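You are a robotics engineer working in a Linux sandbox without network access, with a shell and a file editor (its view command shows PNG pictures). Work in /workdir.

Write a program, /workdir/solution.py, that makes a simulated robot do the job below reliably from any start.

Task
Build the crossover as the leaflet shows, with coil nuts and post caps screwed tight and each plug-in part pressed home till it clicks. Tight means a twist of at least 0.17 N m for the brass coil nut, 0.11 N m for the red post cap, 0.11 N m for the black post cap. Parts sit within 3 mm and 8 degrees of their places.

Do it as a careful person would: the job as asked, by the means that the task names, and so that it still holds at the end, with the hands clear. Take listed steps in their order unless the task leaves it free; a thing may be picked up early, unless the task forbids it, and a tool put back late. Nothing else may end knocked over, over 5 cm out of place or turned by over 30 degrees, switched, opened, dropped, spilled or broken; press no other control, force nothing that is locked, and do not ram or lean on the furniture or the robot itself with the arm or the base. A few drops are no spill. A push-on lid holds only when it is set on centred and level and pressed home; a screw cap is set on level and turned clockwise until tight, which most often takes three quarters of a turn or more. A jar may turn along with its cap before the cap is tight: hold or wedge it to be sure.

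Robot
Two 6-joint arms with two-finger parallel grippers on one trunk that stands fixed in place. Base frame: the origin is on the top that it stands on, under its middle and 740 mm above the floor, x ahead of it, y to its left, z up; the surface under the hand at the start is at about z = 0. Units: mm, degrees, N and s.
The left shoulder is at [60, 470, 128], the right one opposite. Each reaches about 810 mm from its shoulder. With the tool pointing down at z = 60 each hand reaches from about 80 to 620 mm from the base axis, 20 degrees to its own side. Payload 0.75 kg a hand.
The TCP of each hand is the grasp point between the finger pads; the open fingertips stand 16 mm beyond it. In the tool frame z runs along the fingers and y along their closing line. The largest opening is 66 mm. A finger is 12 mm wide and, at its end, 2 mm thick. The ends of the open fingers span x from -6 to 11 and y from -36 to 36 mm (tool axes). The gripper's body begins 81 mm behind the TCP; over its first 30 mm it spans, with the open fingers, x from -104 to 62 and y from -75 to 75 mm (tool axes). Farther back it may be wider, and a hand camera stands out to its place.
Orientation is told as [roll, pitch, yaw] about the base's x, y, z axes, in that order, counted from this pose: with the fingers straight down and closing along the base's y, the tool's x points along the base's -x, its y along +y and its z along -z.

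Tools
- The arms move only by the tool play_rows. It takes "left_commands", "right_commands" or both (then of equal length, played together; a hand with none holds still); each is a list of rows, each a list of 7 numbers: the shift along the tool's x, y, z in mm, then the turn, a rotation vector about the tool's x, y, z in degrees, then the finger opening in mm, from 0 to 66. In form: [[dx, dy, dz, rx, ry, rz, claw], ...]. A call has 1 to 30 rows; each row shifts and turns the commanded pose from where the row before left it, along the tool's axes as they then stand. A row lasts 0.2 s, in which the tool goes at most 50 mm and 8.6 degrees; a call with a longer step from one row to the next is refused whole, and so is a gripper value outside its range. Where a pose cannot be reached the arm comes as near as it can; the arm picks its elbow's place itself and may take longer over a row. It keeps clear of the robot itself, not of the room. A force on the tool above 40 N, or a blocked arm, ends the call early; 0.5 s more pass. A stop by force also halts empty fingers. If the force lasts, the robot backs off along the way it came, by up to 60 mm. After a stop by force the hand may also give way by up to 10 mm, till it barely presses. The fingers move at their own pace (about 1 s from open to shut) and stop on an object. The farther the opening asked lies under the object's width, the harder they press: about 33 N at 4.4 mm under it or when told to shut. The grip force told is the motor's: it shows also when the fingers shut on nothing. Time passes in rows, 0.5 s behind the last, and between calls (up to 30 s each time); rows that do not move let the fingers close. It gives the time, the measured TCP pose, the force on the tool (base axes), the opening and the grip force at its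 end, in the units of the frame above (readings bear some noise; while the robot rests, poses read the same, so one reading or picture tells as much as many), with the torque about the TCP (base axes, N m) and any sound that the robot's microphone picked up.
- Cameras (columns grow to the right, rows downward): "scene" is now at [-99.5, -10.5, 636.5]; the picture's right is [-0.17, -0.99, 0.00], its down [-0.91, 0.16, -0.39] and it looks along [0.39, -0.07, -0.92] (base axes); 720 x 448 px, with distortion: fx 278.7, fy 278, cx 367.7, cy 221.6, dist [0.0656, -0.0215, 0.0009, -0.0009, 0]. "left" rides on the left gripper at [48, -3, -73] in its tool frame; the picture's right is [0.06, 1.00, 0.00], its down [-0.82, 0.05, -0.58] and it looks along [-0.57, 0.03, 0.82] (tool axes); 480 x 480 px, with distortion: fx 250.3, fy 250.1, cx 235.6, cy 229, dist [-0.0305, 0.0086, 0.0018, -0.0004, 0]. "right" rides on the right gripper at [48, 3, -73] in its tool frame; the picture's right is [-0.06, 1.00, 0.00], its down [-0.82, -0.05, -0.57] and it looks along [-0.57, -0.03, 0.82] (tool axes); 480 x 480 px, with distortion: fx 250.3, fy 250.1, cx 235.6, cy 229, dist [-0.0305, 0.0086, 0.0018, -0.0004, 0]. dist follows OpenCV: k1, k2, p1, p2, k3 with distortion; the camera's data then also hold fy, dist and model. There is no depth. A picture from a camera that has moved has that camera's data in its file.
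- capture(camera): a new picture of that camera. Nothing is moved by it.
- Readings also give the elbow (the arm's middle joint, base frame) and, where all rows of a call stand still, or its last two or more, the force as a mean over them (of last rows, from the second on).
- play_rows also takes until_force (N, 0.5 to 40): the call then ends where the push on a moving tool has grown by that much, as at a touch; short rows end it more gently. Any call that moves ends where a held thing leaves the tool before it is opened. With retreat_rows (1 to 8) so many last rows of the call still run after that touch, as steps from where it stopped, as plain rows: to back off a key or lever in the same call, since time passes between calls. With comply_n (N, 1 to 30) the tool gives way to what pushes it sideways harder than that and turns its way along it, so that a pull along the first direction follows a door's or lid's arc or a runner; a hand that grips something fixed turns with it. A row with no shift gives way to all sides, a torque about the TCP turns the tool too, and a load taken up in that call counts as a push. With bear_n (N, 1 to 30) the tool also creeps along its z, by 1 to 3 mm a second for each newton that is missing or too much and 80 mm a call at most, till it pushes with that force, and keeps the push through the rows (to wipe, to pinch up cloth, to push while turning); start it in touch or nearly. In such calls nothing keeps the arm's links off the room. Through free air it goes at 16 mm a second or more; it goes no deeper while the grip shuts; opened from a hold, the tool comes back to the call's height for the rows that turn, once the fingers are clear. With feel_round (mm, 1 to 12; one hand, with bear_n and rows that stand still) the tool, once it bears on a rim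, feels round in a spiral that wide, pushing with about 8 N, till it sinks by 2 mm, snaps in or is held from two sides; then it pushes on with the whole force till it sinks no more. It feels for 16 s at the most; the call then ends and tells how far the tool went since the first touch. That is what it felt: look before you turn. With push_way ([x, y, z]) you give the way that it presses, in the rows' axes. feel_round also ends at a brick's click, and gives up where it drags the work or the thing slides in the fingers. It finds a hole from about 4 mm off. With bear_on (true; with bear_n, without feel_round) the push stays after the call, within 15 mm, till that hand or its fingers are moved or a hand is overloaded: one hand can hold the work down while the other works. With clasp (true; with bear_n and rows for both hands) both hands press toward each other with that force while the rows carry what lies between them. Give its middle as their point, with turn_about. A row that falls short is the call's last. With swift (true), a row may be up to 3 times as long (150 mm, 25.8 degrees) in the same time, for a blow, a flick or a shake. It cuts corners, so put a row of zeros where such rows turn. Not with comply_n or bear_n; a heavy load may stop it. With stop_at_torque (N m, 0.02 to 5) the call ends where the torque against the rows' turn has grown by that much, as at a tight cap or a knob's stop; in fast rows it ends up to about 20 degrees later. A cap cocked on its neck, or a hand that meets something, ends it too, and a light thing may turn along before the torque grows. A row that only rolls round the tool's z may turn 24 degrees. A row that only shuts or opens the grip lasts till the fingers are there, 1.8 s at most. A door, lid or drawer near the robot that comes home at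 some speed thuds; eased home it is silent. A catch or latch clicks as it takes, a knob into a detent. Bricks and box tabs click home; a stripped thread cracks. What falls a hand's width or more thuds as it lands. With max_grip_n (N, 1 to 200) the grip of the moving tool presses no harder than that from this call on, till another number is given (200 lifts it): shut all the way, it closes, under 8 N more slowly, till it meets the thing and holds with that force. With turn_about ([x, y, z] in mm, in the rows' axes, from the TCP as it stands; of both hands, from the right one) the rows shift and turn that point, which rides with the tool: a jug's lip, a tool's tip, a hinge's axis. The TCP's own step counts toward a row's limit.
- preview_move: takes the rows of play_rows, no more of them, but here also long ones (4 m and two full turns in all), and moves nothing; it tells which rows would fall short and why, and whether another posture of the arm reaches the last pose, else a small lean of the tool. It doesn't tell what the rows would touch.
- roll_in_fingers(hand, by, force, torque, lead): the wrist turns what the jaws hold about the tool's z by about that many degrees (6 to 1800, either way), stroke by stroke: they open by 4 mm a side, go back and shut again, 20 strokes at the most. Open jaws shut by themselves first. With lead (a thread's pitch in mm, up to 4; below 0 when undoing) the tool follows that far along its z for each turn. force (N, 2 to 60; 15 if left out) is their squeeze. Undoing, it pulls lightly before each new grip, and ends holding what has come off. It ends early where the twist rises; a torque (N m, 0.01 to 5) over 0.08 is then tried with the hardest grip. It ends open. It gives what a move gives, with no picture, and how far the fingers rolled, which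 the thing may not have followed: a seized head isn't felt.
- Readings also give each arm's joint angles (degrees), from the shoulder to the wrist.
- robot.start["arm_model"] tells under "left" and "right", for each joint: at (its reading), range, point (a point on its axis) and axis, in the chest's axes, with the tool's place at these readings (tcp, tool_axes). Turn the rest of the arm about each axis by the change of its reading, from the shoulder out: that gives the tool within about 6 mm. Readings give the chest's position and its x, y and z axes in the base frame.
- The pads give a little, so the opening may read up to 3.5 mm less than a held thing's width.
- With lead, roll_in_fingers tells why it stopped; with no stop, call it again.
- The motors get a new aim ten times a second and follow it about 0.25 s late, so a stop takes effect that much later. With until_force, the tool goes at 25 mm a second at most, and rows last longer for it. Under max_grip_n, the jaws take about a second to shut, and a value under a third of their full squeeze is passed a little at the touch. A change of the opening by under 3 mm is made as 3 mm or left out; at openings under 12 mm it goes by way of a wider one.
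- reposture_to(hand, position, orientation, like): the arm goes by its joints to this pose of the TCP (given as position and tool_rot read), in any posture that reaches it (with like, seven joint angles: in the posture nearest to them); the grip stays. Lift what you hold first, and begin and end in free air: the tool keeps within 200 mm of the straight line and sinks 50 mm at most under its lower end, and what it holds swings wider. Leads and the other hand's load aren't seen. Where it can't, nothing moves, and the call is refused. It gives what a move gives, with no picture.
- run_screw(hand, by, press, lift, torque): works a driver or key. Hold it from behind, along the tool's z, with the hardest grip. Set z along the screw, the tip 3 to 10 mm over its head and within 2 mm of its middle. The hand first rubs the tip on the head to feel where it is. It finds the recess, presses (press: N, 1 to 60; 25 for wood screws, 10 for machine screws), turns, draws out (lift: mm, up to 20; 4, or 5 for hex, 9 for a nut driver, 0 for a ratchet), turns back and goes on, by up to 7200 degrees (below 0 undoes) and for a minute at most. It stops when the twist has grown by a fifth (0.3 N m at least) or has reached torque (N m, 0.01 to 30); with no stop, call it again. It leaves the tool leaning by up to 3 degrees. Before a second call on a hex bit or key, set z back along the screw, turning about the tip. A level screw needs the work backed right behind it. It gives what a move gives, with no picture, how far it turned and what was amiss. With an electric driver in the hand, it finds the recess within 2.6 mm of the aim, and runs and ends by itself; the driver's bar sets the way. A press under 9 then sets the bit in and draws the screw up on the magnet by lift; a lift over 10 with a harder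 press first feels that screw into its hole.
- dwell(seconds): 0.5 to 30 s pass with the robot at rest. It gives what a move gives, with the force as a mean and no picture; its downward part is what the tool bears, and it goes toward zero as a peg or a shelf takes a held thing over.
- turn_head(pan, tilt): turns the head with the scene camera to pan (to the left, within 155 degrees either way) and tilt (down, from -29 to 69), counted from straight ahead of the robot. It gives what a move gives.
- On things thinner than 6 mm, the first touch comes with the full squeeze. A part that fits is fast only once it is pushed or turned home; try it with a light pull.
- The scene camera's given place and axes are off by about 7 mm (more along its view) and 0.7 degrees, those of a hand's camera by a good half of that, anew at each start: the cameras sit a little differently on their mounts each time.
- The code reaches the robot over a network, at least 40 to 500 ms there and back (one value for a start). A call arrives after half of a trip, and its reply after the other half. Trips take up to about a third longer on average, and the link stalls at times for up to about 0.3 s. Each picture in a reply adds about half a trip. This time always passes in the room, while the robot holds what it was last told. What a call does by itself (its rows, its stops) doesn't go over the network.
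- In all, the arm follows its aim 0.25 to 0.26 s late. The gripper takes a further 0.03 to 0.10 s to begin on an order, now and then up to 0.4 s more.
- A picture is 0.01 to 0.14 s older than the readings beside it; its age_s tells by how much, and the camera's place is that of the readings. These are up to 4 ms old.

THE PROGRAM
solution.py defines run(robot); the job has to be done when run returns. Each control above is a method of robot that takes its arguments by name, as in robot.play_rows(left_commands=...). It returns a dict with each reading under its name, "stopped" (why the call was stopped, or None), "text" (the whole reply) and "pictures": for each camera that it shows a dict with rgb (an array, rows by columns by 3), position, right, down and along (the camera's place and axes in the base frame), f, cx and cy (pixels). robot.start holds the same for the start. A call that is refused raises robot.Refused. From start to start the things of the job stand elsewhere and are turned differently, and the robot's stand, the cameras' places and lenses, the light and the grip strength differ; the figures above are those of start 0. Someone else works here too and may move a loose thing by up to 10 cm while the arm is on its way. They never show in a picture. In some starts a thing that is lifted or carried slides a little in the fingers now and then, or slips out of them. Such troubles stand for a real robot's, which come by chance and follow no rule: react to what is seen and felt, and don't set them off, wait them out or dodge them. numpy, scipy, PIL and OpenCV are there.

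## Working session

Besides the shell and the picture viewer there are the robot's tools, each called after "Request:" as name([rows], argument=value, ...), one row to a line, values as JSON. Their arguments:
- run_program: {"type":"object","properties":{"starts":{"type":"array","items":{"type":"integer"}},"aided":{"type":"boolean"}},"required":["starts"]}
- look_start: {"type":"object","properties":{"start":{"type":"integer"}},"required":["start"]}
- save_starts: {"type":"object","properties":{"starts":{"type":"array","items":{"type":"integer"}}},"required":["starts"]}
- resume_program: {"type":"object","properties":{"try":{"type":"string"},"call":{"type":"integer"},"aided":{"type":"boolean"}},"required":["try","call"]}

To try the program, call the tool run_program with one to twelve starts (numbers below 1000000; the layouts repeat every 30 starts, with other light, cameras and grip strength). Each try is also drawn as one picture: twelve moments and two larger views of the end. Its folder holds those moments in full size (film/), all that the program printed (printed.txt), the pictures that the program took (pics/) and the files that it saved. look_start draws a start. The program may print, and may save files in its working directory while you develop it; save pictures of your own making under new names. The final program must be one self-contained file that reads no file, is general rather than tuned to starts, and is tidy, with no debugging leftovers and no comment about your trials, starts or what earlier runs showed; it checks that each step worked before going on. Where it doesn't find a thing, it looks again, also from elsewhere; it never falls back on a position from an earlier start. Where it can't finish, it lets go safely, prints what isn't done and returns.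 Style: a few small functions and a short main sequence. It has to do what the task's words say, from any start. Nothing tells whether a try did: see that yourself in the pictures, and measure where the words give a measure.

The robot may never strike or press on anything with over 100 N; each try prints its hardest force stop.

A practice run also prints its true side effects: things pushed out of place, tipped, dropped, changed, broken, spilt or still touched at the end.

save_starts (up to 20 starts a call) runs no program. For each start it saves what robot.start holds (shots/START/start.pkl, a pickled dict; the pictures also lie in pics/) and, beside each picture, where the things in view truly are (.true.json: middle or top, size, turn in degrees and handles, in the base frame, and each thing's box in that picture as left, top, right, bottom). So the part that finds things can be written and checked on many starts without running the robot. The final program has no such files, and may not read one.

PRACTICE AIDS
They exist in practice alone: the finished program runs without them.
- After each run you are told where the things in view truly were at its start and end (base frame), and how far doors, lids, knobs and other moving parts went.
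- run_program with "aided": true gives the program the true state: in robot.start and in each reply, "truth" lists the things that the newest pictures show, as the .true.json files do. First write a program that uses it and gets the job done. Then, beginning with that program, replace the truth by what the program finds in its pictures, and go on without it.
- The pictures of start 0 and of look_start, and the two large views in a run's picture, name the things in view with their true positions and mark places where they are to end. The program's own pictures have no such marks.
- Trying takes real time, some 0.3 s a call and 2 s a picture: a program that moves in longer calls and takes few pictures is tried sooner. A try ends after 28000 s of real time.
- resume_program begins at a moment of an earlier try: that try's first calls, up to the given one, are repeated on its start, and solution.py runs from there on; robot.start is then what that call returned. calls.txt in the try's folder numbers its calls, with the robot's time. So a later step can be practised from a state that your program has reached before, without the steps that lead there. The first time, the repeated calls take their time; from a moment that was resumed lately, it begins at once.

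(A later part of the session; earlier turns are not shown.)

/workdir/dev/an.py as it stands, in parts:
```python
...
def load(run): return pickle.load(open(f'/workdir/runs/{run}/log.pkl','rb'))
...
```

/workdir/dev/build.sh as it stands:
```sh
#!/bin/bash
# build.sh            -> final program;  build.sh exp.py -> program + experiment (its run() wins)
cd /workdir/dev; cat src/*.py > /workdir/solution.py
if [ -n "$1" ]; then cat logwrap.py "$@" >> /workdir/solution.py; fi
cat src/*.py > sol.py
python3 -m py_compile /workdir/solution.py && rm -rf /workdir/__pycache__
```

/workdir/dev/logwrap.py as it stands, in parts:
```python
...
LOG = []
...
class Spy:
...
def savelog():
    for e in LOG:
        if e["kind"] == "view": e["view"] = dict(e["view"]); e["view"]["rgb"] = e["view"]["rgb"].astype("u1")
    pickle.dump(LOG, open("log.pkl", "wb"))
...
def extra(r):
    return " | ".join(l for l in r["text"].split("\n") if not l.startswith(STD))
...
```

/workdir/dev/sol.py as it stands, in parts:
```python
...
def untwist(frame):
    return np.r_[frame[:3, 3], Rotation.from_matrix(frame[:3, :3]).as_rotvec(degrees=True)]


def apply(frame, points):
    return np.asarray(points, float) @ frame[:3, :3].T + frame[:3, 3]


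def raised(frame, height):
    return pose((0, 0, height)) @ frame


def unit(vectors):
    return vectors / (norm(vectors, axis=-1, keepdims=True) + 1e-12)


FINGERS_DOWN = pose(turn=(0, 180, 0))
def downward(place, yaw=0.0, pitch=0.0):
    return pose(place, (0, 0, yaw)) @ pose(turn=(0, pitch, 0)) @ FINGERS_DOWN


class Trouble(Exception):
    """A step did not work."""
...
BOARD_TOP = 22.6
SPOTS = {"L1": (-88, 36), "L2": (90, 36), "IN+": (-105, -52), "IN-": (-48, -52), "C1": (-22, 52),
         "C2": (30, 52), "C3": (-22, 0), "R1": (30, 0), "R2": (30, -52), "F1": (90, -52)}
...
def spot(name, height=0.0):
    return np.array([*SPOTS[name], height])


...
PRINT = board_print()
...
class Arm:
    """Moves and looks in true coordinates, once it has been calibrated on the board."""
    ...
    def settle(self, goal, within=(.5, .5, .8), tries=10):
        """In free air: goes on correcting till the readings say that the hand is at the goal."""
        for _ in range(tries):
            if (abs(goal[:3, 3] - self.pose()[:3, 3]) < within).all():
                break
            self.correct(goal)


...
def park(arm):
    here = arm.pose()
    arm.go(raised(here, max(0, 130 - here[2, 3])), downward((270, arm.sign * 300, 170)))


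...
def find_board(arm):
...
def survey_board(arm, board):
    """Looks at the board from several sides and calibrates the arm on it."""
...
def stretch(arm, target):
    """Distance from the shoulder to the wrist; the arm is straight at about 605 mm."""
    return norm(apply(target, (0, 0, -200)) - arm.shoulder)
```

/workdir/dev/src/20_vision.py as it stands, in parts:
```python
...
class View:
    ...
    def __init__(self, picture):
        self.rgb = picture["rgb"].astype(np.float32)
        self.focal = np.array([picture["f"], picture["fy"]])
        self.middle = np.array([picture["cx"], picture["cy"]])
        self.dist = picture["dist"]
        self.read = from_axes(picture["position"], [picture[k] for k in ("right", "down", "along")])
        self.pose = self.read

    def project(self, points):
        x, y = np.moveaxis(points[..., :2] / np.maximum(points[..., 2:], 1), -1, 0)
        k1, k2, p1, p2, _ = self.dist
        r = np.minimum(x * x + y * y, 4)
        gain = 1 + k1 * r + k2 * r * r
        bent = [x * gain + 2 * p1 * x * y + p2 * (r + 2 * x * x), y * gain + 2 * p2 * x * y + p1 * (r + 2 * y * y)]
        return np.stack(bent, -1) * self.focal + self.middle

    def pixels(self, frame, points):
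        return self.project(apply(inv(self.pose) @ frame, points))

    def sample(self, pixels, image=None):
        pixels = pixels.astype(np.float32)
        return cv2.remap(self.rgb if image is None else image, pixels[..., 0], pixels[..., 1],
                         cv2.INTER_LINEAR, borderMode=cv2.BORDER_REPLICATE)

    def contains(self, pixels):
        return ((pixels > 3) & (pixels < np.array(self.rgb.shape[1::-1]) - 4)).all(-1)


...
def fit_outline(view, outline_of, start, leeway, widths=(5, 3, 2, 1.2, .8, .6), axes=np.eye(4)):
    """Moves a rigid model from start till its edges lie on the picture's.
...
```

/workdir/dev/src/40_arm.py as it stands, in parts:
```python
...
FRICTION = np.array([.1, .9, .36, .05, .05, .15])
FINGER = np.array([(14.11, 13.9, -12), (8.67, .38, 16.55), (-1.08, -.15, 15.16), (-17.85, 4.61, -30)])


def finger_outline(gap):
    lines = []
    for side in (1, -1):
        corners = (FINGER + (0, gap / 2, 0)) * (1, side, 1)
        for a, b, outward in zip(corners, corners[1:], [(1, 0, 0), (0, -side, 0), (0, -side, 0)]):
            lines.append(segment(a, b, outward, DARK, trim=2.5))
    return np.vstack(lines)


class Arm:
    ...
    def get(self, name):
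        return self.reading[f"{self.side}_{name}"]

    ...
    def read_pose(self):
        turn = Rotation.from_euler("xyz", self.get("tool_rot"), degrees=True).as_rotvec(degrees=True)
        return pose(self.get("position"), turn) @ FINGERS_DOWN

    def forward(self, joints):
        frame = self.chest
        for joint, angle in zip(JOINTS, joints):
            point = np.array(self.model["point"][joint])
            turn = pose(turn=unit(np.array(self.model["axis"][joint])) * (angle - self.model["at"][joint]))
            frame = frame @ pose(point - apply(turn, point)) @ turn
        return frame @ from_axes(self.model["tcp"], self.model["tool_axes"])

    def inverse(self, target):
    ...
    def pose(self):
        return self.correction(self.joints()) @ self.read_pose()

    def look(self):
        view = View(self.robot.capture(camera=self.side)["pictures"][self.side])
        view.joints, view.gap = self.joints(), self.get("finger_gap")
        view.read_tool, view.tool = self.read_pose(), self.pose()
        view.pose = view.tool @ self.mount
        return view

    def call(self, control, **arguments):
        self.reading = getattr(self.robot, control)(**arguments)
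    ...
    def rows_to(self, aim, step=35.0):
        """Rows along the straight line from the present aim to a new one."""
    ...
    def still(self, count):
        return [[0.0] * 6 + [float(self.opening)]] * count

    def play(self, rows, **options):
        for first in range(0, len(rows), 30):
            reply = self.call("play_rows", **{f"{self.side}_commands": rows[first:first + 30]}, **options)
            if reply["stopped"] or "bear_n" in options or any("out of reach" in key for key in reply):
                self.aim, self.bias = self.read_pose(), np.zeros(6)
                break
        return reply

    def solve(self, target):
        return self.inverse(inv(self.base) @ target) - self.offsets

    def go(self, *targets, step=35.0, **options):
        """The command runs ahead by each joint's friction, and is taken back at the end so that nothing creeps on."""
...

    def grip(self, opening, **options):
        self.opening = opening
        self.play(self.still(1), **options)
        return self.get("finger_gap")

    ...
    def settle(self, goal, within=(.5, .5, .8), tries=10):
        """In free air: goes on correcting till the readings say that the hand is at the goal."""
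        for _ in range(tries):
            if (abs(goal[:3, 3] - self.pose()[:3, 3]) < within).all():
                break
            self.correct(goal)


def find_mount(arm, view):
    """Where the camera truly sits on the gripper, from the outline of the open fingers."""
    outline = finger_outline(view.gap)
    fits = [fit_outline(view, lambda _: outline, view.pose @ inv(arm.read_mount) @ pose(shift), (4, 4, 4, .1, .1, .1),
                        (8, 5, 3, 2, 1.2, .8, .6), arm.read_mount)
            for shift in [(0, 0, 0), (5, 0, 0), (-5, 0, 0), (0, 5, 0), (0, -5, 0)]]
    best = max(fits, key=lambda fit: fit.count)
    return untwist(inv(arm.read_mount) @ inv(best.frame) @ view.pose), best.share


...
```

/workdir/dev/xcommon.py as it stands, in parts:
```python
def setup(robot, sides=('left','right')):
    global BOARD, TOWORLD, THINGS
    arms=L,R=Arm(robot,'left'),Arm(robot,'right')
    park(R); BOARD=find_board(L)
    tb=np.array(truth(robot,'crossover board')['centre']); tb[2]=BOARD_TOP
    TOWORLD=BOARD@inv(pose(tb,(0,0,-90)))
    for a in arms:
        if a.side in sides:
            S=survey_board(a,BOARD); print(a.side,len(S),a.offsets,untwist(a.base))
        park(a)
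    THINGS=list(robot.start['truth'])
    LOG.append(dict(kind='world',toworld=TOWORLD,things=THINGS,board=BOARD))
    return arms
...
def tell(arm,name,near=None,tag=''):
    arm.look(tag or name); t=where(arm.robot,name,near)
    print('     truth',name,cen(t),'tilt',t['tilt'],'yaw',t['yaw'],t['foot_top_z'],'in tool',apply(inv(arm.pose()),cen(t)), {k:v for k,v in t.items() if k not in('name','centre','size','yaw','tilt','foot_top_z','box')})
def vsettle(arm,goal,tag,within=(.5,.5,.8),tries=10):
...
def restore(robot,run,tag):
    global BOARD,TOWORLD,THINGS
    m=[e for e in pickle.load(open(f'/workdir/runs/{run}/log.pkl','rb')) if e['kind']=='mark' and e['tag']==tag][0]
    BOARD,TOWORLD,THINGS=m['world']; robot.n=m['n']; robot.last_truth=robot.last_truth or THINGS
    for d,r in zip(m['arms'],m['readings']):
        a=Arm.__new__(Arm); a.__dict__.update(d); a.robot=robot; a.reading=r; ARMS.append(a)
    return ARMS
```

View /workdir/pics/t1.png

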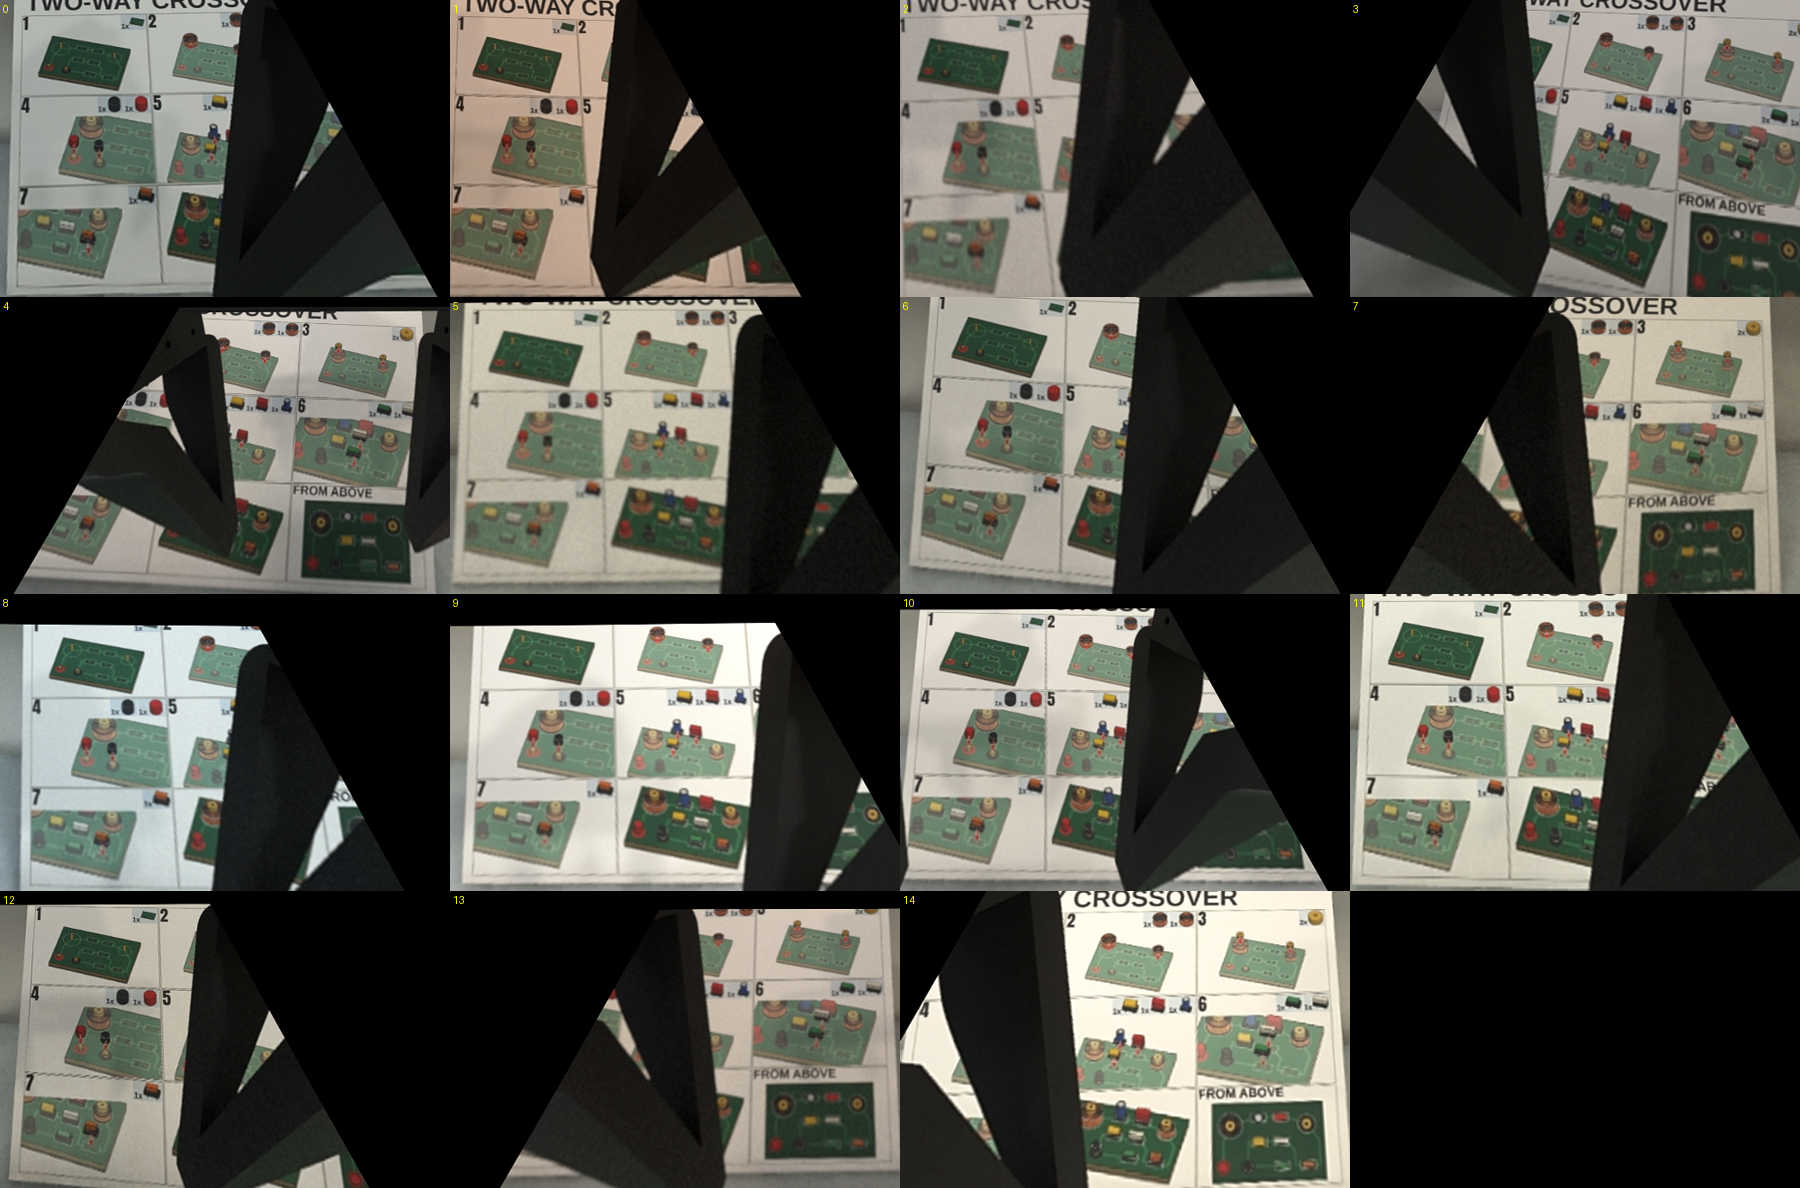

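View /workdir/pics/t2.png

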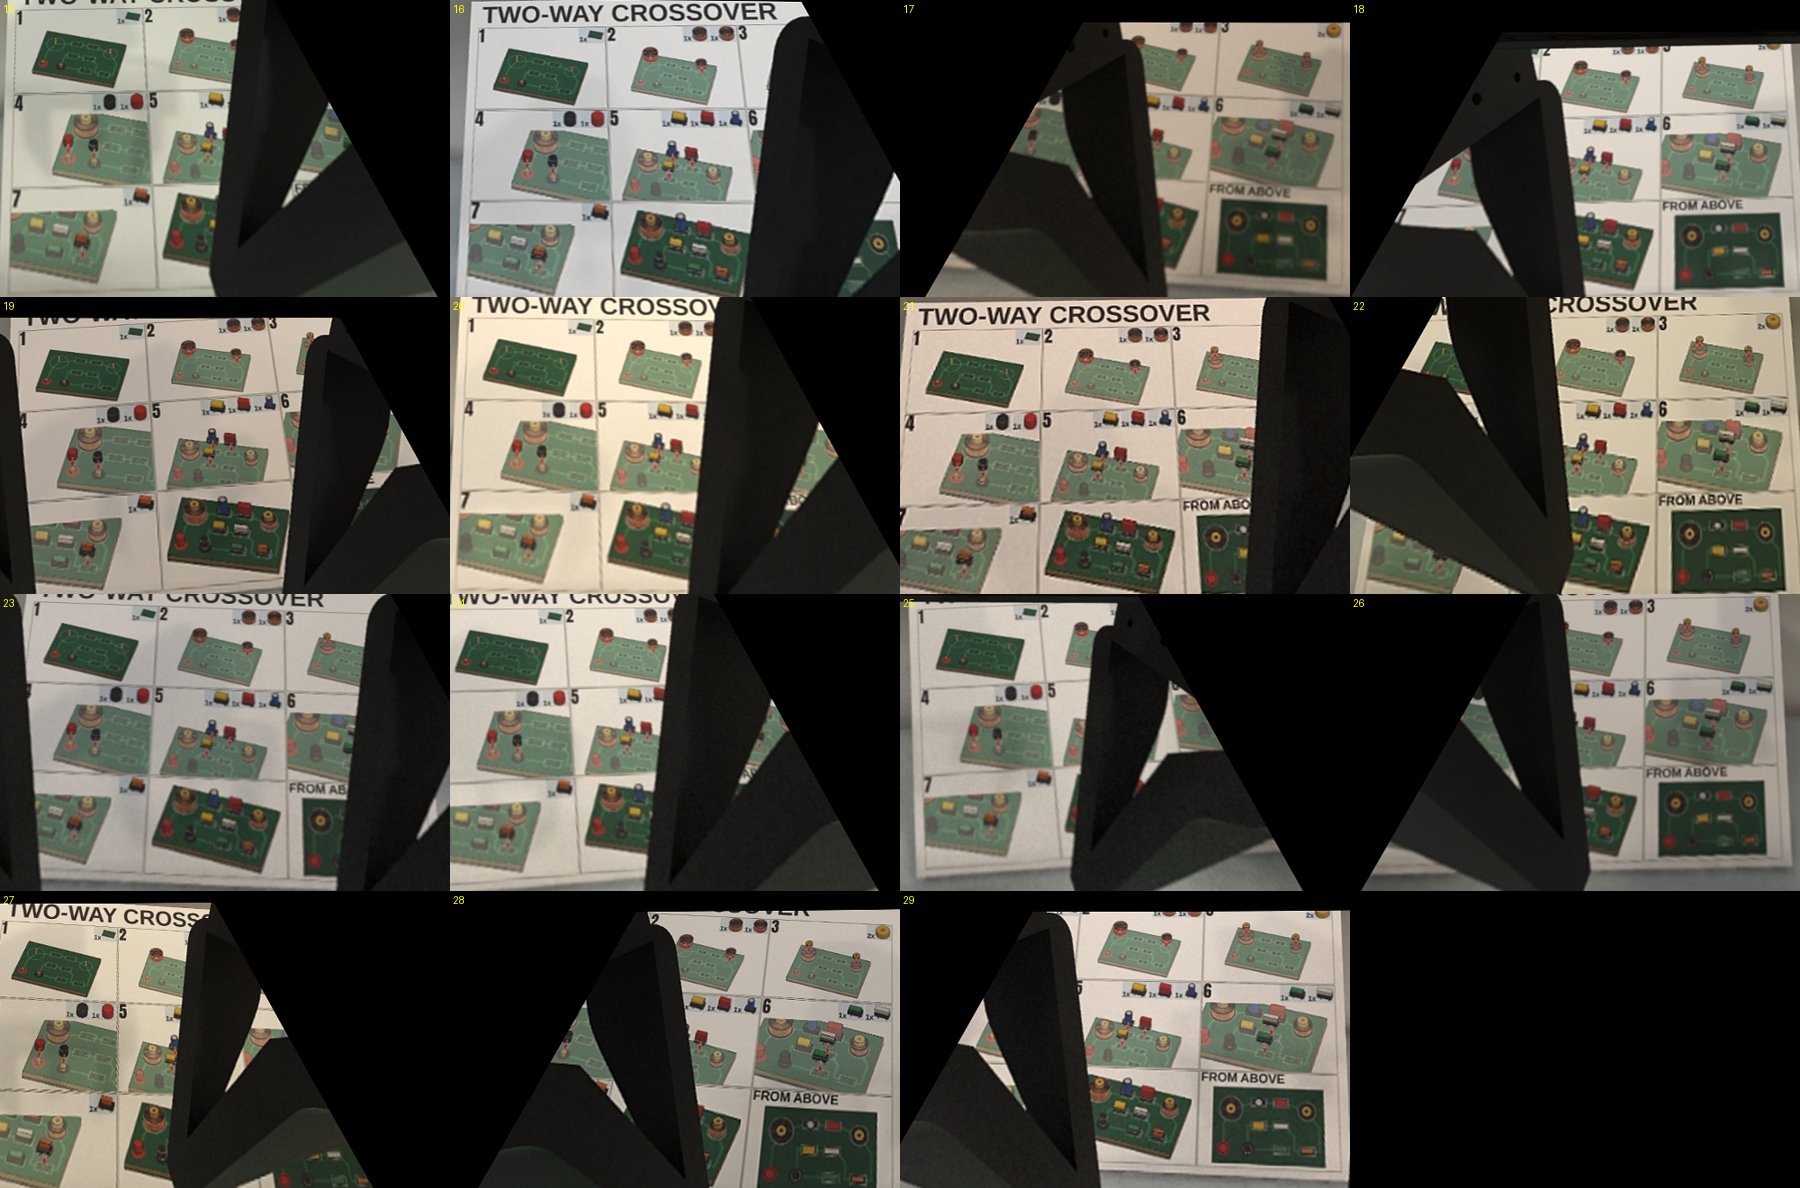

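```bash
cd /workdir/dev
python3 - <<'E'
import re
p='src/40_arm.py'; s=open(p).read()
s=s.replace('''FINGER = np''','''STIFFNESS = 3.5
FINGER = np''')
s=s.replace('''        view.pose = view.tool @ self.mount
        return view
''','''        view.pose = view.tool @ self.mount
        view.hide([view.pixels(view.tool, corners) for corners in finger_corners(view.gap)])
        return view
''')
s=s.replace('''def finger_outline(gap):
    lines = []
    for side in (1, -1):
        corners = (FINGER + (0, gap / 2, 0)) * (1, side, 1)
''','''def finger_corners(gap):
    return [(FINGER + (0, gap / 2, 0)) * (1, side, 1) for side in (1, -1)]


def finger_outline(gap):
    lines = []
    for side, corners in zip((1, -1), finger_corners(gap)):
''')
s=s.replace('''    def grip(self, opening''','''    def press(self, goal, force, step=2.0):
        """Aims past goal by as much as each joint yields to the force, so that the push is straight down."""
        joints = self.solve(goal)
        levers = np.array([self.forward(joints + .01 * e)[2, 3] for e in np.eye(6)]) - self.forward(joints)[2, 3]
        ahead = FRICTION * np.clip((joints - self.solve(raised(goal, 5))) / .1, -1, 1)
        yielding = -force * np.degrees(levers / .01) / 1000 / STIFFNESS
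        return self.play(self.rows_to(self.forward(joints + self.bias + ahead + yielding), step) + self.still(2))

    def relax(self):
        self.play(self.rows_to(self.forward(self.inverse(self.read_pose()) + self.bias), 8))

    def roll(self, angle, rate, advance=0.0, **options):
        """Turns the wrist alone, clockwise as seen from behind the hand."""
        count = int(max(1, np.ceil(abs(angle) / rate)))
        self.aim = self.aim @ pose((0, 0, advance), (0, 0, angle))
        return self.play([[0, 0, advance / count, 0, 0, angle / count, float(self.opening)]] * count + self.still(2),
                         **options)

    def wound(self):
        """How far the wrist stands clockwise of its middle."""
        return -self.sign * self.joints()[5]

    def grip(self, opening''')
open(p,'w').write(s)
p='src/20_vision.py'; s=open(p).read()
s=s.replace('''        self.pose = self.read

''','''        self.pose = self.read
        self.open = np.pad(np.ones(np.subtract(self.rgb.shape[:2], 8), np.float32), 4)

    def hide(self, fingers):
        for side, tip, inner, root in fingers:
            wedge = [tip + 500 * unit(side - tip), tip, inner, inner + 500 * unit(root - inner)]
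            cv2.fillPoly(self.open, [np.int32(wedge)], 0)

''')
s=s.replace('''        return ((pixels > 3) & (pixels < np.array(self.rgb.shape[1::-1]) - 4)).all(-1)
''','''        return self.sample(pixels[None], self.open)[0] > .5
''')
open(p,'w').write(s)
p='src/40_arm.py'; s=open(p).read()
s=s.replace('''    outline = finger_outline(view.gap)
''','''    outline, view.open[4:-4, 4:-4] = finger_outline(view.gap), 1
''')
open(p,'w').write(s)
E
cat > src/35_parts.py <<'E'
# ---------------------------------------------------------------- the parts (origin in the middle of the underside)

# Heights above the board: the part meets its stud or sockets at touch, slides on freely to rest and is home at seat.
Part = namedtuple("Part", "name kind spot width height grasp touch rest seat torque", defaults=[0.0])
PARTS = [Part("large coil", "coil", "L1", 54, 26, 22, 34.5, 0, 0),
         Part("small coil", "coil", "L2", 40, 20, 20, 28.5, 0, 0),
         Part("brass coil nut", "thread", "L1", 24, 13, 18.5, 34.5, 31.5, 26, .17),
         Part("brass coil nut", "thread", "L2", 24, 13, 18.5, 28.5, 25.5, 20, .17),
         Part("red post cap", "thread", "IN+", 21.5, 20, 21, 19.5, 16.5, 8, .11),
         Part("black post cap", "thread", "IN-", 21.5, 20, 21, 19.5, 16.5, 8, .11),
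         Part("blue plug-in capacitor", "plug", "C1", 21, 47, 22, 12, 5.5, 0),
         Part("red capacitor", "plug", "C2", 16, 38, 21, 12, 5.5, 0),
         Part("yellow capacitor", "plug", "C3", 17, 28, 21, 12, 5.5, 0),
         Part("white resistor", "plug", "R1", 16, 23, 20, 12, 5.5, 0),
         Part("green resistor", "plug", "R2", 16, 23, 20, 12, 5.5, 0),
         Part("orange fuse", "plug", "F1", 16, 27, 20, 12, 5.5, 0)]


E
cat > src/60_handling.py <<'E'
# ---------------------------------------------------------------- picking up

CLEAR = 78.0


class Bench:
    """Both arms, calibrated, and where the board was last seen."""

    def __init__(self, left, right):
        self.left, self.right = left, right
        park(right)
        self.board = find_board(left)
        for arm in (left, right):
            survey_board(arm, self.board)
            park(arm)

    def other(self, arm):
        return self.right if arm is self.left else self.left

    def see_board(self, view):
        fit = fit_outline(view, lambda _: PRINT, self.board, (3, 3, .5, .2, .2, 1))
        if fit.count > 60:
            self.board = fit.frame
        return fit

    def place(self, part, height, where=None):
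        """The part's frame, at this height over its spot or over another place on the board."""
        place = (*(where or SPOTS[part.spot]), height)
        return self.board @ pose(place, (0, 0, 180 if part.kind == "plug" else 90))


def travel(arm, target, level=CLEAR + 20):
    """Up, across at a level where the TCP clears everything, and down."""
    arm.go(*(raised(frame, max(0, level - frame[2, 3])) for frame in (arm.pose(), target)), target, step=30)


def search(arm, part, near):
    for shift in [(0, 0), (70, 0), (-70, 0), (0, 80), (0, -80)]:
        arm.opening = 66
        travel(arm, downward((near[0] + shift[0] - 15, near[1] + shift[1], 140), 0, 10))
        frame = spot_part(arm.look(), part, near, 200)
        if frame is not None:
            return frame
    raise Trouble(f"the {part.name} was not found")


def pick(arm, part, frame, hold):
    """Grips and lifts the part that was seen at frame. Gives its pose in the hand."""
    arm.opening = min(66, part.width + 20)
    travel(arm, raised(frame @ hold, 55))
    frame = spot_part(arm.look(), part, frame[:3, 3], 12)
    for height in (part.height + 2, 0):
        if frame is None:
            raise Trouble(f"the {part.name} is no longer where it was")
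        arm.go(raised(frame @ hold, height), step=12)
        arm.settle(raised(frame @ hold, height), (1, 1, 2) if height else (.6, .6, .8))
        frame = refit_part(arm.look(), part, frame)
    if frame is None:
        raise Trouble(f"the {part.name} is no longer where it was")
    arm.grip(0)
    held = inv(arm.pose()) @ frame
    held[1, 3] = 0
    arm.go(raised(arm.pose(), 18), step=5)
    check_grip(arm, part)
    return held


def check_grip(arm, part):
    if not -4.5 < arm.get("finger_gap") - part.width < 2.5:
        raise Trouble(f"the {part.name} is not in the fingers")


def let_go(arm, part):
    arm.relax()
    arm.grip(min(66, part.width + 18))


# ---------------------------------------------------------------- putting in place

NUDGES = [(0, 0), (0, 0), (1.5, 0), (-1.5, 0), (0, 1.5), (0, -1.5), (2.8, 0), (-2.8, 0),
          (1.6, 1.6), (-1.6, -1.6), (1.6, -1.6), (-1.6, 1.6)]


def sight(bench, arm, part, held):
    """One picture tells where the board is and how the part sits in the fingers."""
    check_grip(arm, part)
    view = arm.look()
    bench.see_board(view)
    return refit_held(view, part, held)


def carry(bench, arm, part, held, height, where=None):
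    level = CLEAR + part.grasp + (12 if part.kind == "plug" else 0)
    target = bench.place(part, height, where) @ inv(held)
    travel(arm, raised(target, max(15, level - target[2, 3])), level)
    held = sight(bench, arm, part, held)
    arm.go(bench.place(part, height + 6, where) @ inv(held), step=12)
    return held


def height_of(bench, arm, held):
    return (inv(bench.board) @ arm.pose() @ held)[2, 3]


def set_down(bench, arm, part, held, where):
    held = carry(bench, arm, part, held, 0, where)
    held = sight(bench, arm, part, held)
    arm.press(bench.place(part, 0, where) @ inv(held), 2)
    let_go(arm, part)


def engage(bench, arm, part, held):
    """Lowers the part lightly till it slips on to its stud or into its sockets."""
    held = carry(bench, arm, part, held, part.touch)
    first = max(part.rest, part.touch - 6)
    for nudge in NUDGES:
        held = sight(bench, arm, part, held)
        goal = bench.place(part, part.touch) @ pose((*nudge, 0)) @ inv(held)
        arm.settle(raised(goal, 2.5), (.4, .4, 1))
        arm.press(raised(goal, first - part.touch - 1), 3)
        if height_of(bench, arm, held) < (first + part.touch) / 2:
            return held
        arm.relax()
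        arm.go(raised(goal, 4), step=4)
    raise Trouble(f"the {part.name} does not go on to {part.spot}")


def slide_home(bench, arm, part, held):
    arm.press(bench.place(part, 0) @ inv(held), 3, step=4)


def click_home(bench, arm, part, held):
    for force in (6, 10, 14, 18, 22, 26):
        if arm.press(bench.place(part, 0) @ inv(held), force).get("heard"):
            return
    raise Trouble(f"the {part.name} did not click")


def regrip(bench, arm, part, height):
    let_go(arm, part)
    arm.roll(-160 - arm.wound(), 24)
    bench.see_board(arm.look())
    here = arm.pose()
    goal = downward(bench.place(part, height + part.grasp)[:3, 3], np.degrees(np.arctan2(-here[1, 0], -here[0, 0])))
    arm.settle(goal)
    arm.grip(0)
    check_grip(arm, part)


def screw_home(bench, arm, part, held):
    height = part.rest
    for _ in range(14):
        angle = 160 - arm.wound()
        stopped = arm.roll(angle, 12, angle / 300, stop_at_torque=.1)["stopped"]
        if stopped and tighten(arm, part):
            return
        height = max(part.seat, height - angle / 360)
        regrip(bench, arm, part, height)
    raise Trouble(f"the {part.name} on {part.spot} does not get tight")


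def tighten(arm, part):
    firm = 0
    for _ in range(10):
        arm.roll(2.5, 2.5)
        firm = firm + 1 if arm.get("moment")[2] > part.torque + .095 else 0
        if firm == 2:
            return True
    return False


E
cat > src/70_main.py <<'E'
# ---------------------------------------------------------------- the job

FASTEN = {"coil": slide_home, "thread": screw_home, "plug": click_home}
HANDOVER = [(-45, -10), (-25, -18), (0, -26), (25, -26)]


def grasp_for(bench, arm, part):
    """The hand's pose on the part: upright, or leaning as much as it takes to reach the part's spot."""
    holds = [downward((0, 0, part.grasp), 0, -lean) for lean in (0, 6, 12, 18, 24)]
    above = bench.place(part, CLEAR + 12 - BOARD_TOP)
    return next((hold for hold in holds if part.kind != "plug" or stretch(arm, above @ hold) < 590), holds[-1])


def install(bench, part):
    owner = bench.left if SPOTS[part.spot][0] < -40 else bench.right
    arm = bench.right if part.kind == "plug" else bench.left
    near = bench.board[:2, 3] + (0, arm.sign * 270)
    for _ in range(6):
        park(bench.other(arm))
        try:
            frame = search(arm, part, near)
            near = frame[:2, 3]
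            held = pick(arm, part, frame, grasp_for(bench, arm, part))
            if arm is not owner:
                where = min(HANDOVER, key=lambda at: max(stretch(each, bench.place(part, 80, at) @ FINGERS_DOWN)
                                                         for each in (arm, owner)))
                set_down(bench, arm, part, held, where)
                arm, near = owner, bench.place(part, 0, where)[:2, 3]
                continue
            FASTEN[part.kind](bench, arm, part, engage(bench, arm, part, held))
            let_go(arm, part)
            arm.go(raised(arm.pose(), 45), step=12)
            arm.roll(-60 * arm.sign * (arm.sign if True else 1) - arm.wound(), 24) if part.kind == "thread" else None
            return
        except Trouble as trouble:
            print(trouble)
            let_go(arm, part)
    raise Trouble(f"the {part.name} could not be put on {part.spot}")


E
python3 - <<'E'
p='/workdir/dev/src/70_main.py'; s=open(p).read()
s=s.replace('''            arm.roll(-60 * arm.sign * (arm.sign if True else 1) - arm.wound(), 24) if part.kind == "thread" else None
''','''            if part.kind == "thread":
                arm.roll(-arm.sign * 50 - arm.wound(), 24)
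''')
open(p,'w').write(s)
E
grep -n "" logwrap.py | head -3 >/dev/null; python3 - <<'E'
import pickle
L=pickle.load(open('/workdir/runs/023_start3/log.pkl','rb'))
e=[e for e in L if e['kind']=='play_rows' and e['reply'].get('heard')][0]
print(e['reply'])
E
tail -30 /workdir/runs/020_start3/printed.txt | cut -c1-170; ls /workdir/runs/020_start3
```

```text
{'stopped': None, 'text': "clock: 199.6\nleft_position: [275.7, 306.0, 172.6]\nleft_tool_rot: [-4.4, 2.5, 2.4]\nleft_contact_force: [0.3, 0.8, 0.5]\nleft_moment: [-0.01, -0.02, 0.01]\nleft_finger_gap: 65.9\nleft_grip_force: 0.1\nleft_joint angles: [33.5, -15.9, 0.0, 117.7, 5.2, 77.7, 34.9]\nleft_elbow: [38.9, 484.1, 433.0]\nright_position: [295.5, -62.7, 44.6]\nright_tool_rot: [1.8, 1.7, 81.6]\nright_contact_force: [-3.3, -4.1, 8.7]\nright_moment: [-0.23, 0.08, 0.03]\nright_finger_gap: 14.8\nright_grip_force: 32.7\nright_joint angles: [59.5, 29.8, 0.0, 82.6, 1.1, 69.8, -22.5]\nright_elbow: [161.9, -297.1, 359.0]\nright joints allow a turn about the tool's z of: [190.0, -150.0]\nchest position: [-0.1, 0.2, 128.0]\nchest axes: [[1.0, 0.0, 0.0001], [0.0, 1.0, 0.0], [-0.0001, 0.0, 1.0]]\nheard: snap", 'clock': 199.6, 'left_position': [275.7, 306.0, 172.6], 'left_tool_rot': [-4.4, 2.5, 2.4], 'left_contact_force': [0.3, 0.8, 0.5], 'left_moment': [-0.01, -0.02, 0.01], 'left_finger_gap': 65.9, 'left_grip_force': 0.1, 'left_joint angles': [33.5, -15.9, 0.0, 117.7, 5.2, 77.7, 34.9], 'left_elbow': [38.9, 484.1, 433.0], 'right_position': [295.5, -62.7, 44.6], 'right_tool_rot': [1.8, 1.7, 81.6], 'right_contact_force': [-3.3, -4.1, 8.7], 'right_moment': [-0.23, 0.08, 0.03], 'right_finger_gap': 14.8, 'right_grip_force': 32.7, 'right_joint angles': [59.5, 29.8, 0.0, 82.6, 1.1, 69.8, -22.5], 'right_elbow': [161.9, -297.1, 359.0], "right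 joints allow a turn about the tool's z of": [190.0, -150.0], 'chest position': [-0.1, 0.2, 128.0], 'chest axes': [[1.0, 0.0, 0.0001], [0.0, 1.0, 0.0], [-0.0001, 0.0, 1.0]], 'heard': 'snap'}
[112] roll 1538 j7 120 p [-1.11 -0.61 -6.43] F [-0.5, -1.9, 1.1] Mz 0.04 gap 23.0 33.3  
[113] roll 1548 j7 110 p [-1.31 -0.5  -6.44] F [-1.2, -0.8, 0.5] Mz 0.06 gap 23.0 32.8  
[114] roll 1558 j7 100 p [-1.4  -0.39 -6.44] F [-2.4, 0.8, 0.1] Mz 0.05 gap 23.0 32.9  
[115] roll 1568 j7 90 p [-1.49 -0.28 -6.54] F [-0.9, -0.1, -0.3] Mz 0.05 gap 23.0 33.1  
[116] roll 1578 j7 81 p [-1.58 -0.08 -6.54] F [-0.8, 1.9, 1.0] Mz 0.04 gap 23.0 32.9  
[117] roll 1588 j7 70 p [-1.76  0.49 -6.7 ] F [-0.1, -0.3, -0.8] Mz -0.01 gap 23.0 33.0  
[118] roll 1598 j7 60 p [-1.8   0.66 -6.69] F [-1.2, 0.3, -1.2] Mz 0.02 gap 23.0 33.3  
[119] roll 1608 j7 51 p [-1.77  0.72 -6.72] F [-3.4, 3.7, 0.3] Mz 0.08 gap 23.0 33.5  
[120] roll 1618 j7 40 p [-1.65  0.91 -6.71] F [-1.0, 1.5, 0.2] Mz 0.04 gap 23.0 33.0  
[121] roll 1628 j7 31 p [-1.58  0.95 -6.77] F [-2.5, 4.6, 0.1] Mz 0.06 gap 23.0 32.8  
[122] roll 1638 j7 20 p [-1.46  1.05 -6.85] F [-2.5, 3.6, 0.1] Mz 0.05 gap 23.0 32.9  
[123] roll 1648 j7 10 p [-1.21  1.16 -6.83] F [-2.9, 3.0, 0.2] Mz 0.04 gap 23.0 33.3  
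[124] roll 1658 j7 0 p [-1.    1.25 -6.82] F [-2.4, 2.5, 0.6] Mz 0.04 gap 23.0 33.5  
[125] roll 1668 j7 -10 p [-0.8   1.53 -6.69] F [-1.6, 2.5, 0.0] Mz 0.04 gap 23.0 32.8  
[126] roll 1678 j7 -20 p [-0.61  1.57 -6.84] F [-1.1, 4.1, 0.5] Mz 0.02 gap 23.0 33.0  
[127] roll 1688 j7 -30 p [-0.41  1.56 -6.83] F [-2.6, 3.6, 0.1] Mz 0.02 gap 23.0 32.4  
[128] roll 1698 j7 -40 p [-0.12  1.34 -6.82] F [-0.9, -0.2, 0.3] Mz 0.0 gap 23.0 33.4  
[129] roll 1708 j7 -50 p [ 0.08  1.33 -6.8 ] F [-0.5, 0.8, 1.5] Mz -0.03 gap 23.0 33.7  
[130] roll 1718 j7 -60 p [ 0.18  1.23 -6.9 ] F [-1.4, 2.9, -0.3] Mz 0.05 gap 23.0 32.7  
[131] roll 1728 j7 -70 p [ 0.37  1.12 -6.89] F [-1.1, 2.2, -0.6] Mz 0.06 gap 23.0 33.1  
[132] roll 1738 j7 -80 p [ 0.25  0.92 -6.8 ] F [-0.6, 0.2, 1.3] Mz 0.03 gap 23.0 33.4  
[133] roll 1748 j7 -90 p [ 0.35  0.82 -6.8 ] F [1.6, -1.7, 0.8] Mz -0.01 gap 23.0 33.4  
[134] roll 1758 j7 -100 p [ 0.45  0.71 -6.9 ] F [1.2, -1.1, 0.4] Mz 0.03 gap 23.0 33.3  
[135] roll 1768 j7 -110 p [ 0.44  0.51 -6.91] F [1.0, 0.3, -0.5] Mz 0.07 gap 23.0 33.4  
[136] roll 1778 j7 -120 p [ 0.27  0.29 -7.02] F [1.4, 0.0, -0.4] Mz 0.03 gap 23.0 33.1  
[137] roll 1788 j7 -130 p [ 0.31  0.12 -7.03] F [-0.4, -2.3, 0.2] Mz 0.01 gap 23.0 33.4  
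[138] roll 1798 j7 -140 p [ 0.2  -0.07 -7.04] F [-0.7, -0.7, 0.4] Mz 0.03 gap 23.0 32.6  
[139] roll 1808 j7 -150 p [ 0.12 -0.21 -7.09] F [-0.2, -2.2, -0.8] Mz 0.07 gap 23.0 33.2  
[140] roll 1818 j7 -160 p [-0.08 -0.3  -7.21] F [-1.3, -1.6, 0.4] Mz 0.09 gap 22.6 33.2  
[141] roll 1828 j7 -170 p [-0.34 -0.41 -7.23] F [1.7, -3.7, 0.4] Mz 0.02 gap 22.6 33.4  
calls.txt
film
film.png
log.pkl
pics
printed.txt
solution.py
```

```bash
cd /workdir/dev; df -h /workdir | tail -1; free -g | head -2; ls ../runs/023_start3/pics | head -8; du -sh ../runs/020_start3/*
cat > xtrace.py <<'E'
import functools, traceback
def nowtruth(name=None):
    return [t for t in ROBOT.last_truth or [] if name is None or t['name']==name]
def tframe(t,part,yaw0=None):
    c=apply(TOWORLD,t['centre']); z=t['foot_top_z'][0]+(12 if part.kind=='plug' else 0)
    yaw=(t['yaw'])%180 if part.kind=='plug' else 0
    return pose((c[0],c[1],z),(0,0,yaw))
def fmt(x):
    if isinstance(x,np.ndarray) and x.shape==(4,4): return str(np.round(untwist(x),1))
    if isinstance(x,Part): return x.name+'/'+x.spot
    if isinstance(x,Fit): return 'fit %.2f %.0f '%(x.share,x.count)+fmt(x.frame)
    if isinstance(x,Arm): return x.side[0]
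    if isinstance(x,(Bench,View)): return ''
    return str(np.round(x,1)) if isinstance(x,(np.ndarray,float)) else str(x)
STAGE=['']; CUR=[None]
def traced(f,show=True):
    @functools.wraps(f)
    def g(*a,**k):
        STAGE.append(f.__name__)
        for x in a:
            if isinstance(x,Part): CUR[0]=x
        try:
            r=f(*a,**k)
            if show: print(f'[{ROBOT.n}]',' '*len(STAGE),f.__name__,*[fmt(x) for x in a if isinstance(x,(Arm,Part))],'->',fmt(r))
            return r
        finally: STAGE.pop()
    return g
_look2=Arm.look
def look_staged(self,tag=''):
    v=_look2(self,'/'.join(STAGE[2:])); LOG[-1]['part']=tuple(CUR[0] or ()); LOG[-1]['n']=ROBOT.n
    if ROBOT.last_truth: watch(self)
    return v
Arm.look=look_staged
LAST={}
def watch(arm):
    for t in nowtruth():
        if t['name']=='brass coil nut' or (CUR[0] and t['name']==CUR[0].name and arm.get('grip_force')>5): LAST.pop(t['name'],None); continue
        o=LAST.get(t['name'])
        if o and (norm(np.subtract(o['centre'],t['centre']))>2.5 or abs(o['tilt']-t['tilt'])>3): print('      !! MOVED',t['name'],o['centre'],'->',t['centre'],'yaw',o['yaw'],t['yaw'],'tilt',t['tilt'],STAGE[2:])
        LAST[t['name']]=t
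_play=Arm.play
def play_logged(self,rows,**o):
    r=_play(self,rows,**o); LOG[-1].update(aim=self.aim.copy(),side=self.side,pose=self.pose(),stage='/'.join(STAGE[2:]))
    x=[l for l in extra(r).split(' | ') if l]
    if r['stopped'] or x: print(f'[{ROBOT.n}]      ** {STAGE[-1]}',r['stopped'],x)
    return r
Arm.play=play_logged
_press=Arm.press
def press_logged(self,goal,force,**o):
    r=_press(self,goal,force,**o); print(f'[{ROBOT.n}]        press {force} off',self.pose()[:3,3]-goal[:3,3],'F',self.get('contact_force')); return r
Arm.press=press_logged
_roll=Arm.roll
def roll_logged(self,angle,rate,*a,**o):
    w=self.wound(); r=_roll(self,angle,rate,*a,**o)
    if self.get('grip_force')>5: print(f'[{ROBOT.n}]        roll {self.wound()-w:.0f} to {self.wound():.0f} p',apply(inv(BENCH.board),self.pose()[:3,3])-spot(CUR[0].spot,CUR[0].grasp),'Mz',self.get('moment')[2],'gap',self.get('finger_gap'))
    return r
Arm.roll=roll_logged
ARMS=[]
def mark(tag):
    LOG.append(dict(kind='mark',tag=tag,n=ROBOT.n,ncalls=ROBOT.calls,arms=[{k:(v.copy() if hasattr(v,'copy') else v) for k,v in a.__dict__.items() if k not in('robot','reading')} for a in ARMS[:2]],world=(BENCH.board,TOWORLD),
        bench={k:v for k,v in BENCH.__dict__.items() if k not in('left','right')},
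        readings=[{k:v for k,v in a.reading.items() if k not in('pictures','truth')} for a in ARMS[:2]])); print('MARK',tag,ROBOT.n,'t=%.0f'%max(a.reading['clock'] for a in ARMS))
def restore(run,tag):
    global TOWORLD,BENCH
    m=[e for e in pickle.load(open(f'/workdir/runs/{run}/log.pkl','rb')) if e['kind']=='mark' and e['tag']==tag][0]
    BENCH=Bench.__new__(Bench); BENCH.__dict__.update(m['bench']); TOWORLD=m['world'][1]; ROBOT.n=m['n']
    for d,r in zip(m['arms'],m['readings']):
        a=Arm.__new__(Arm); a.__dict__.update(d); a.robot=ROBOT; a.reading=r; ARMS.append(a)
    BENCH.left,BENCH.right=ARMS
def begin(robot,resume=None):
    global ROBOT,BENCH,TOWORLD
    ROBOT=Spy(robot); ROBOT.calls=0
    for n in TRACE: globals()[n]=traced(globals()[n])
    for n in QUIET: globals()[n]=traced(globals()[n],False)
    for k in FASTEN: FASTEN[k]=globals()[FASTEN[k].__name__]
    if resume: restore(*resume); return BENCH
    ARMS[:]=Arm(ROBOT,'left'),Arm(ROBOT,'right')
    tb=[t for t in robot.start.get('truth',[]) if t['name']=='crossover board']
    BENCH=Bench(*ARMS); TOWORLD=np.eye(4)
    tb=nowtruth('crossover board') or tb
    if tb: TOWORLD=BENCH.board@inv(pose((*tb[0]['centre'][:2],BOARD_TOP),(0,0,-90)))
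    LOG.append(dict(kind='world',toworld=TOWORLD,board=BENCH.board)); print('board',BENCH.board[:3,3],[a.offsets for a in ARMS])
    return BENCH
_see=Bench.see_board
def see_logged(self,view):
    b=self.board; f=_see(self,view); LOG.append(dict(kind='board',before=b,after=self.board,fit=tuple(f)))
    t=nowtruth('crossover board')
    print('          board %.2f %.0f'%(f.share,f.count),'moved',untwist(inv(b)@self.board)[[0,1,2,5]],'vs truth',self.board[:2,3]-apply(TOWORLD,t[0]['centre'])[:2] if t else ''); return f
Bench.see_board=see_logged
TRACE=['search','pick','engage','set_down','tighten','install']
QUIET=['carry','sight','regrip','screw_home','click_home','slide_home','let_go','travel']
E
cat > xaid.py <<'E'
def spot_part(view,part,near,reach):
    c=[(norm(tframe(t,part)[:2,3]-near[:2]),t) for t in nowtruth(part.name) if t['foot_top_z'][0]<30]
    c=[x for x in c if x[0]<reach]
    if not c: return None
    t=min(c,key=lambda x:x[0])[1]
    if t['tilt']>5: print('      !! TILTED',t); raise SystemExit
    return tframe(t,part)
def refit_part(view,part,frame):
    return spot_part(view,part,frame[:3,3],8)
def refit_held(view,part,held):
    f=view.tool@held
    t=min(nowtruth(part.name),key=lambda t:norm(tframe(t,part)[:3,3]-f[:3,3]),default=None)
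    if t is None: print('      !! held not seen'); return held
    g=tframe(t,part); g[2,3]=(t['foot_top_z'][0]+t['foot_top_z'][1])/2-part.height/2+(6 if part.kind=='plug' else 0)
    d=apply(inv(view.tool),g[:3,3])-held[:3,3]
    print('          held off',d,'tilt',t['tilt'],'gap',view.gap,'!! SLID' if norm(d)>2 or t['tilt']>2 else '')
    if norm(d)>2: return pose(d*(1,0,1))@held
    return held
def run(robot):
    try:
        bench=begin(robot)
        for i,part in enumerate(PARTS):
            mark('p%d'%i); install(bench,part)
        park(bench.left); park(bench.right)
    except BaseException: traceback.print_exc(file=__import__('sys').stdout)
    finally: savelog()
E
./build.sh xtrace.py xaid.py
```

```text
/dev/vda        252G  2.3G   79G   3% /
               total        used        free      shared  buff/cache   available
Mem:               3           0           3           0           0           3
045_right.json
045_right.png
054_right.json
054_right.png
055_right.json
055_right.png
066_right.json
066_right.png
4.0K	../runs/020_start3/calls.txt
3.0M	../runs/020_start3/film
1.3M	../runs/020_start3/film.png
15M	../runs/020_start3/log.pkl
7.3M	../runs/020_start3/pics
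8.0K	../runs/020_start3/printed.txt
28K	../runs/020_start3/solution.py
```

Request:
run_program(starts=[3], aided=true)

```text
start 3: the program ran to its end; ended at 33 s after 22 calls; force stops 0; side effects: none; picture: runs/024_start3/film.png
truly, at the start (base frame, mm): large coil middle [324.0, 270.0, 18.0], turned -96.0 degrees; small coil middle [316.0, 183.0, 15.0], turned -96.0 degrees; brass coil nut middle [253.0, 275.0, 12.0], turned -96.0 degrees; brass coil nut middle [245.0, 196.0, 12.0], turned -96.0 degrees; blue plug-in capacitor middle [302.0, -316.0, 37.0], turned -87.0 degrees; red capacitor middle [178.0, -322.0, 32.0], turned -87.0 degrees; yellow capacitor middle [240.0, -319.0, 27.0], turned -87.0 degrees; white resistor middle [298.0, -236.0, 25.0], turned -87.0 degrees; green resistor middle [174.0, -242.0, 24.0], turned -87.0 degrees; orange fuse middle [236.0, -239.0, 27.0], turned -87.0 degrees; red post cap middle [185.0, 202.0, 15.0], turned -96.0 degrees; black post cap middle [193.0, 281.0, 15.0], turned -96.0 degrees; crossover board middle [240.0, -25.0, 29.0], turned -90.0 degrees; blue parts tray middle [261.0, 234.0, 7.0], turned -96.0 degrees; crossover leaflet middle [509.0, -77.0, 133.0], turned -91.0 degrees; grey parts tray middle [238.0, -279.0, 10.0], turned -87.0 degrees
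truly, at the end (base frame, mm): large coil middle [324.0, 270.0, 18.0], turned -96.0 degrees; small coil middle [316.0, 183.0, 15.0], turned -96.0 degrees; brass coil nut middle [253.0, 275.0, 12.0], turned -96.0 degrees; brass coil nut middle [245.0, 196.0, 12.0], turned -96.0 degrees; blue plug-in capacitor middle [302.0, -316.0, 37.0], turned -87.0 degrees; red capacitor middle [178.0, -322.0, 32.0], turned -87.0 degrees; yellow capacitor middle [240.0, -319.0, 27.0], turned -87.0 degrees; white resistor middle [298.0, -236.0, 25.0], turned -87.0 degrees; green resistor middle [174.0, -242.0, 24.0], turned -87.0 degrees; orange fuse middle [236.0, -239.0, 27.0], turned -87.0 degrees; red post cap middle [185.0, 202.0, 15.0], turned -96.0 degrees; black post cap middle [193.0, 281.0, 15.0], turned -96.0 degrees; crossover board middle [240.0, -25.0, 29.0], turned -90.0 degrees; blue parts tray middle [261.0, 234.0, 7.0], turned -96.0 degrees; grey parts tray middle [238.0, -279.0, 10.0], turned -87.0 degrees; red grille cloth middle [336.0, 457.0, 21.0], its own corners [[353.0, 546.0, 1.0], [417.0, 449.0, 1.0], [237.0, 403.0, 1.0], [268.0, 451.0, 37.0]], 23% lying open
Traceback (most recent call last):
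  File "solution.py", line 839, in run
    bench=begin(robot)
  File "solution.py", line 806, in begin
    BENCH=Bench(*ARMS); TOWORLD=np.eye(4)
  File "solution.py", line 496, in __init__
    survey_board(arm, self.board)
    ~~~~~~~~~~~~^^^^^^^^^^^^^^^^^
  File "solution.py", line 467, in survey_board
    view = arm.look()
  File "solution.py", line 758, in look_staged
    if ROBOT.last_truth: watch(self)
                         ~~~~~^^^^^^
  File "solution.py", line 766, in watch
    if o and (norm(np.subtract(o['centre'],t['centre']))>2.5 or abs(o['tilt']-t['tilt'])>3): print('      !! MOVED',t['name'],o['centre'],'->',t['centre'],'yaw',o['yaw'],t['yaw'],'tilt',t['tilt'],STAGE[2:])
                                                                    ~^^^^^^^^
KeyError: 'tilt'
```

```bash
cd /workdir/dev; sed -i "s/        if t\['name'\]=='brass coil nut' or (CUR/        if 'tilt' not in t or t['name']=='brass coil nut' or (CUR/" xtrace.py; ./build.sh xtrace.py xaid.py
```

```text
(no output)
```

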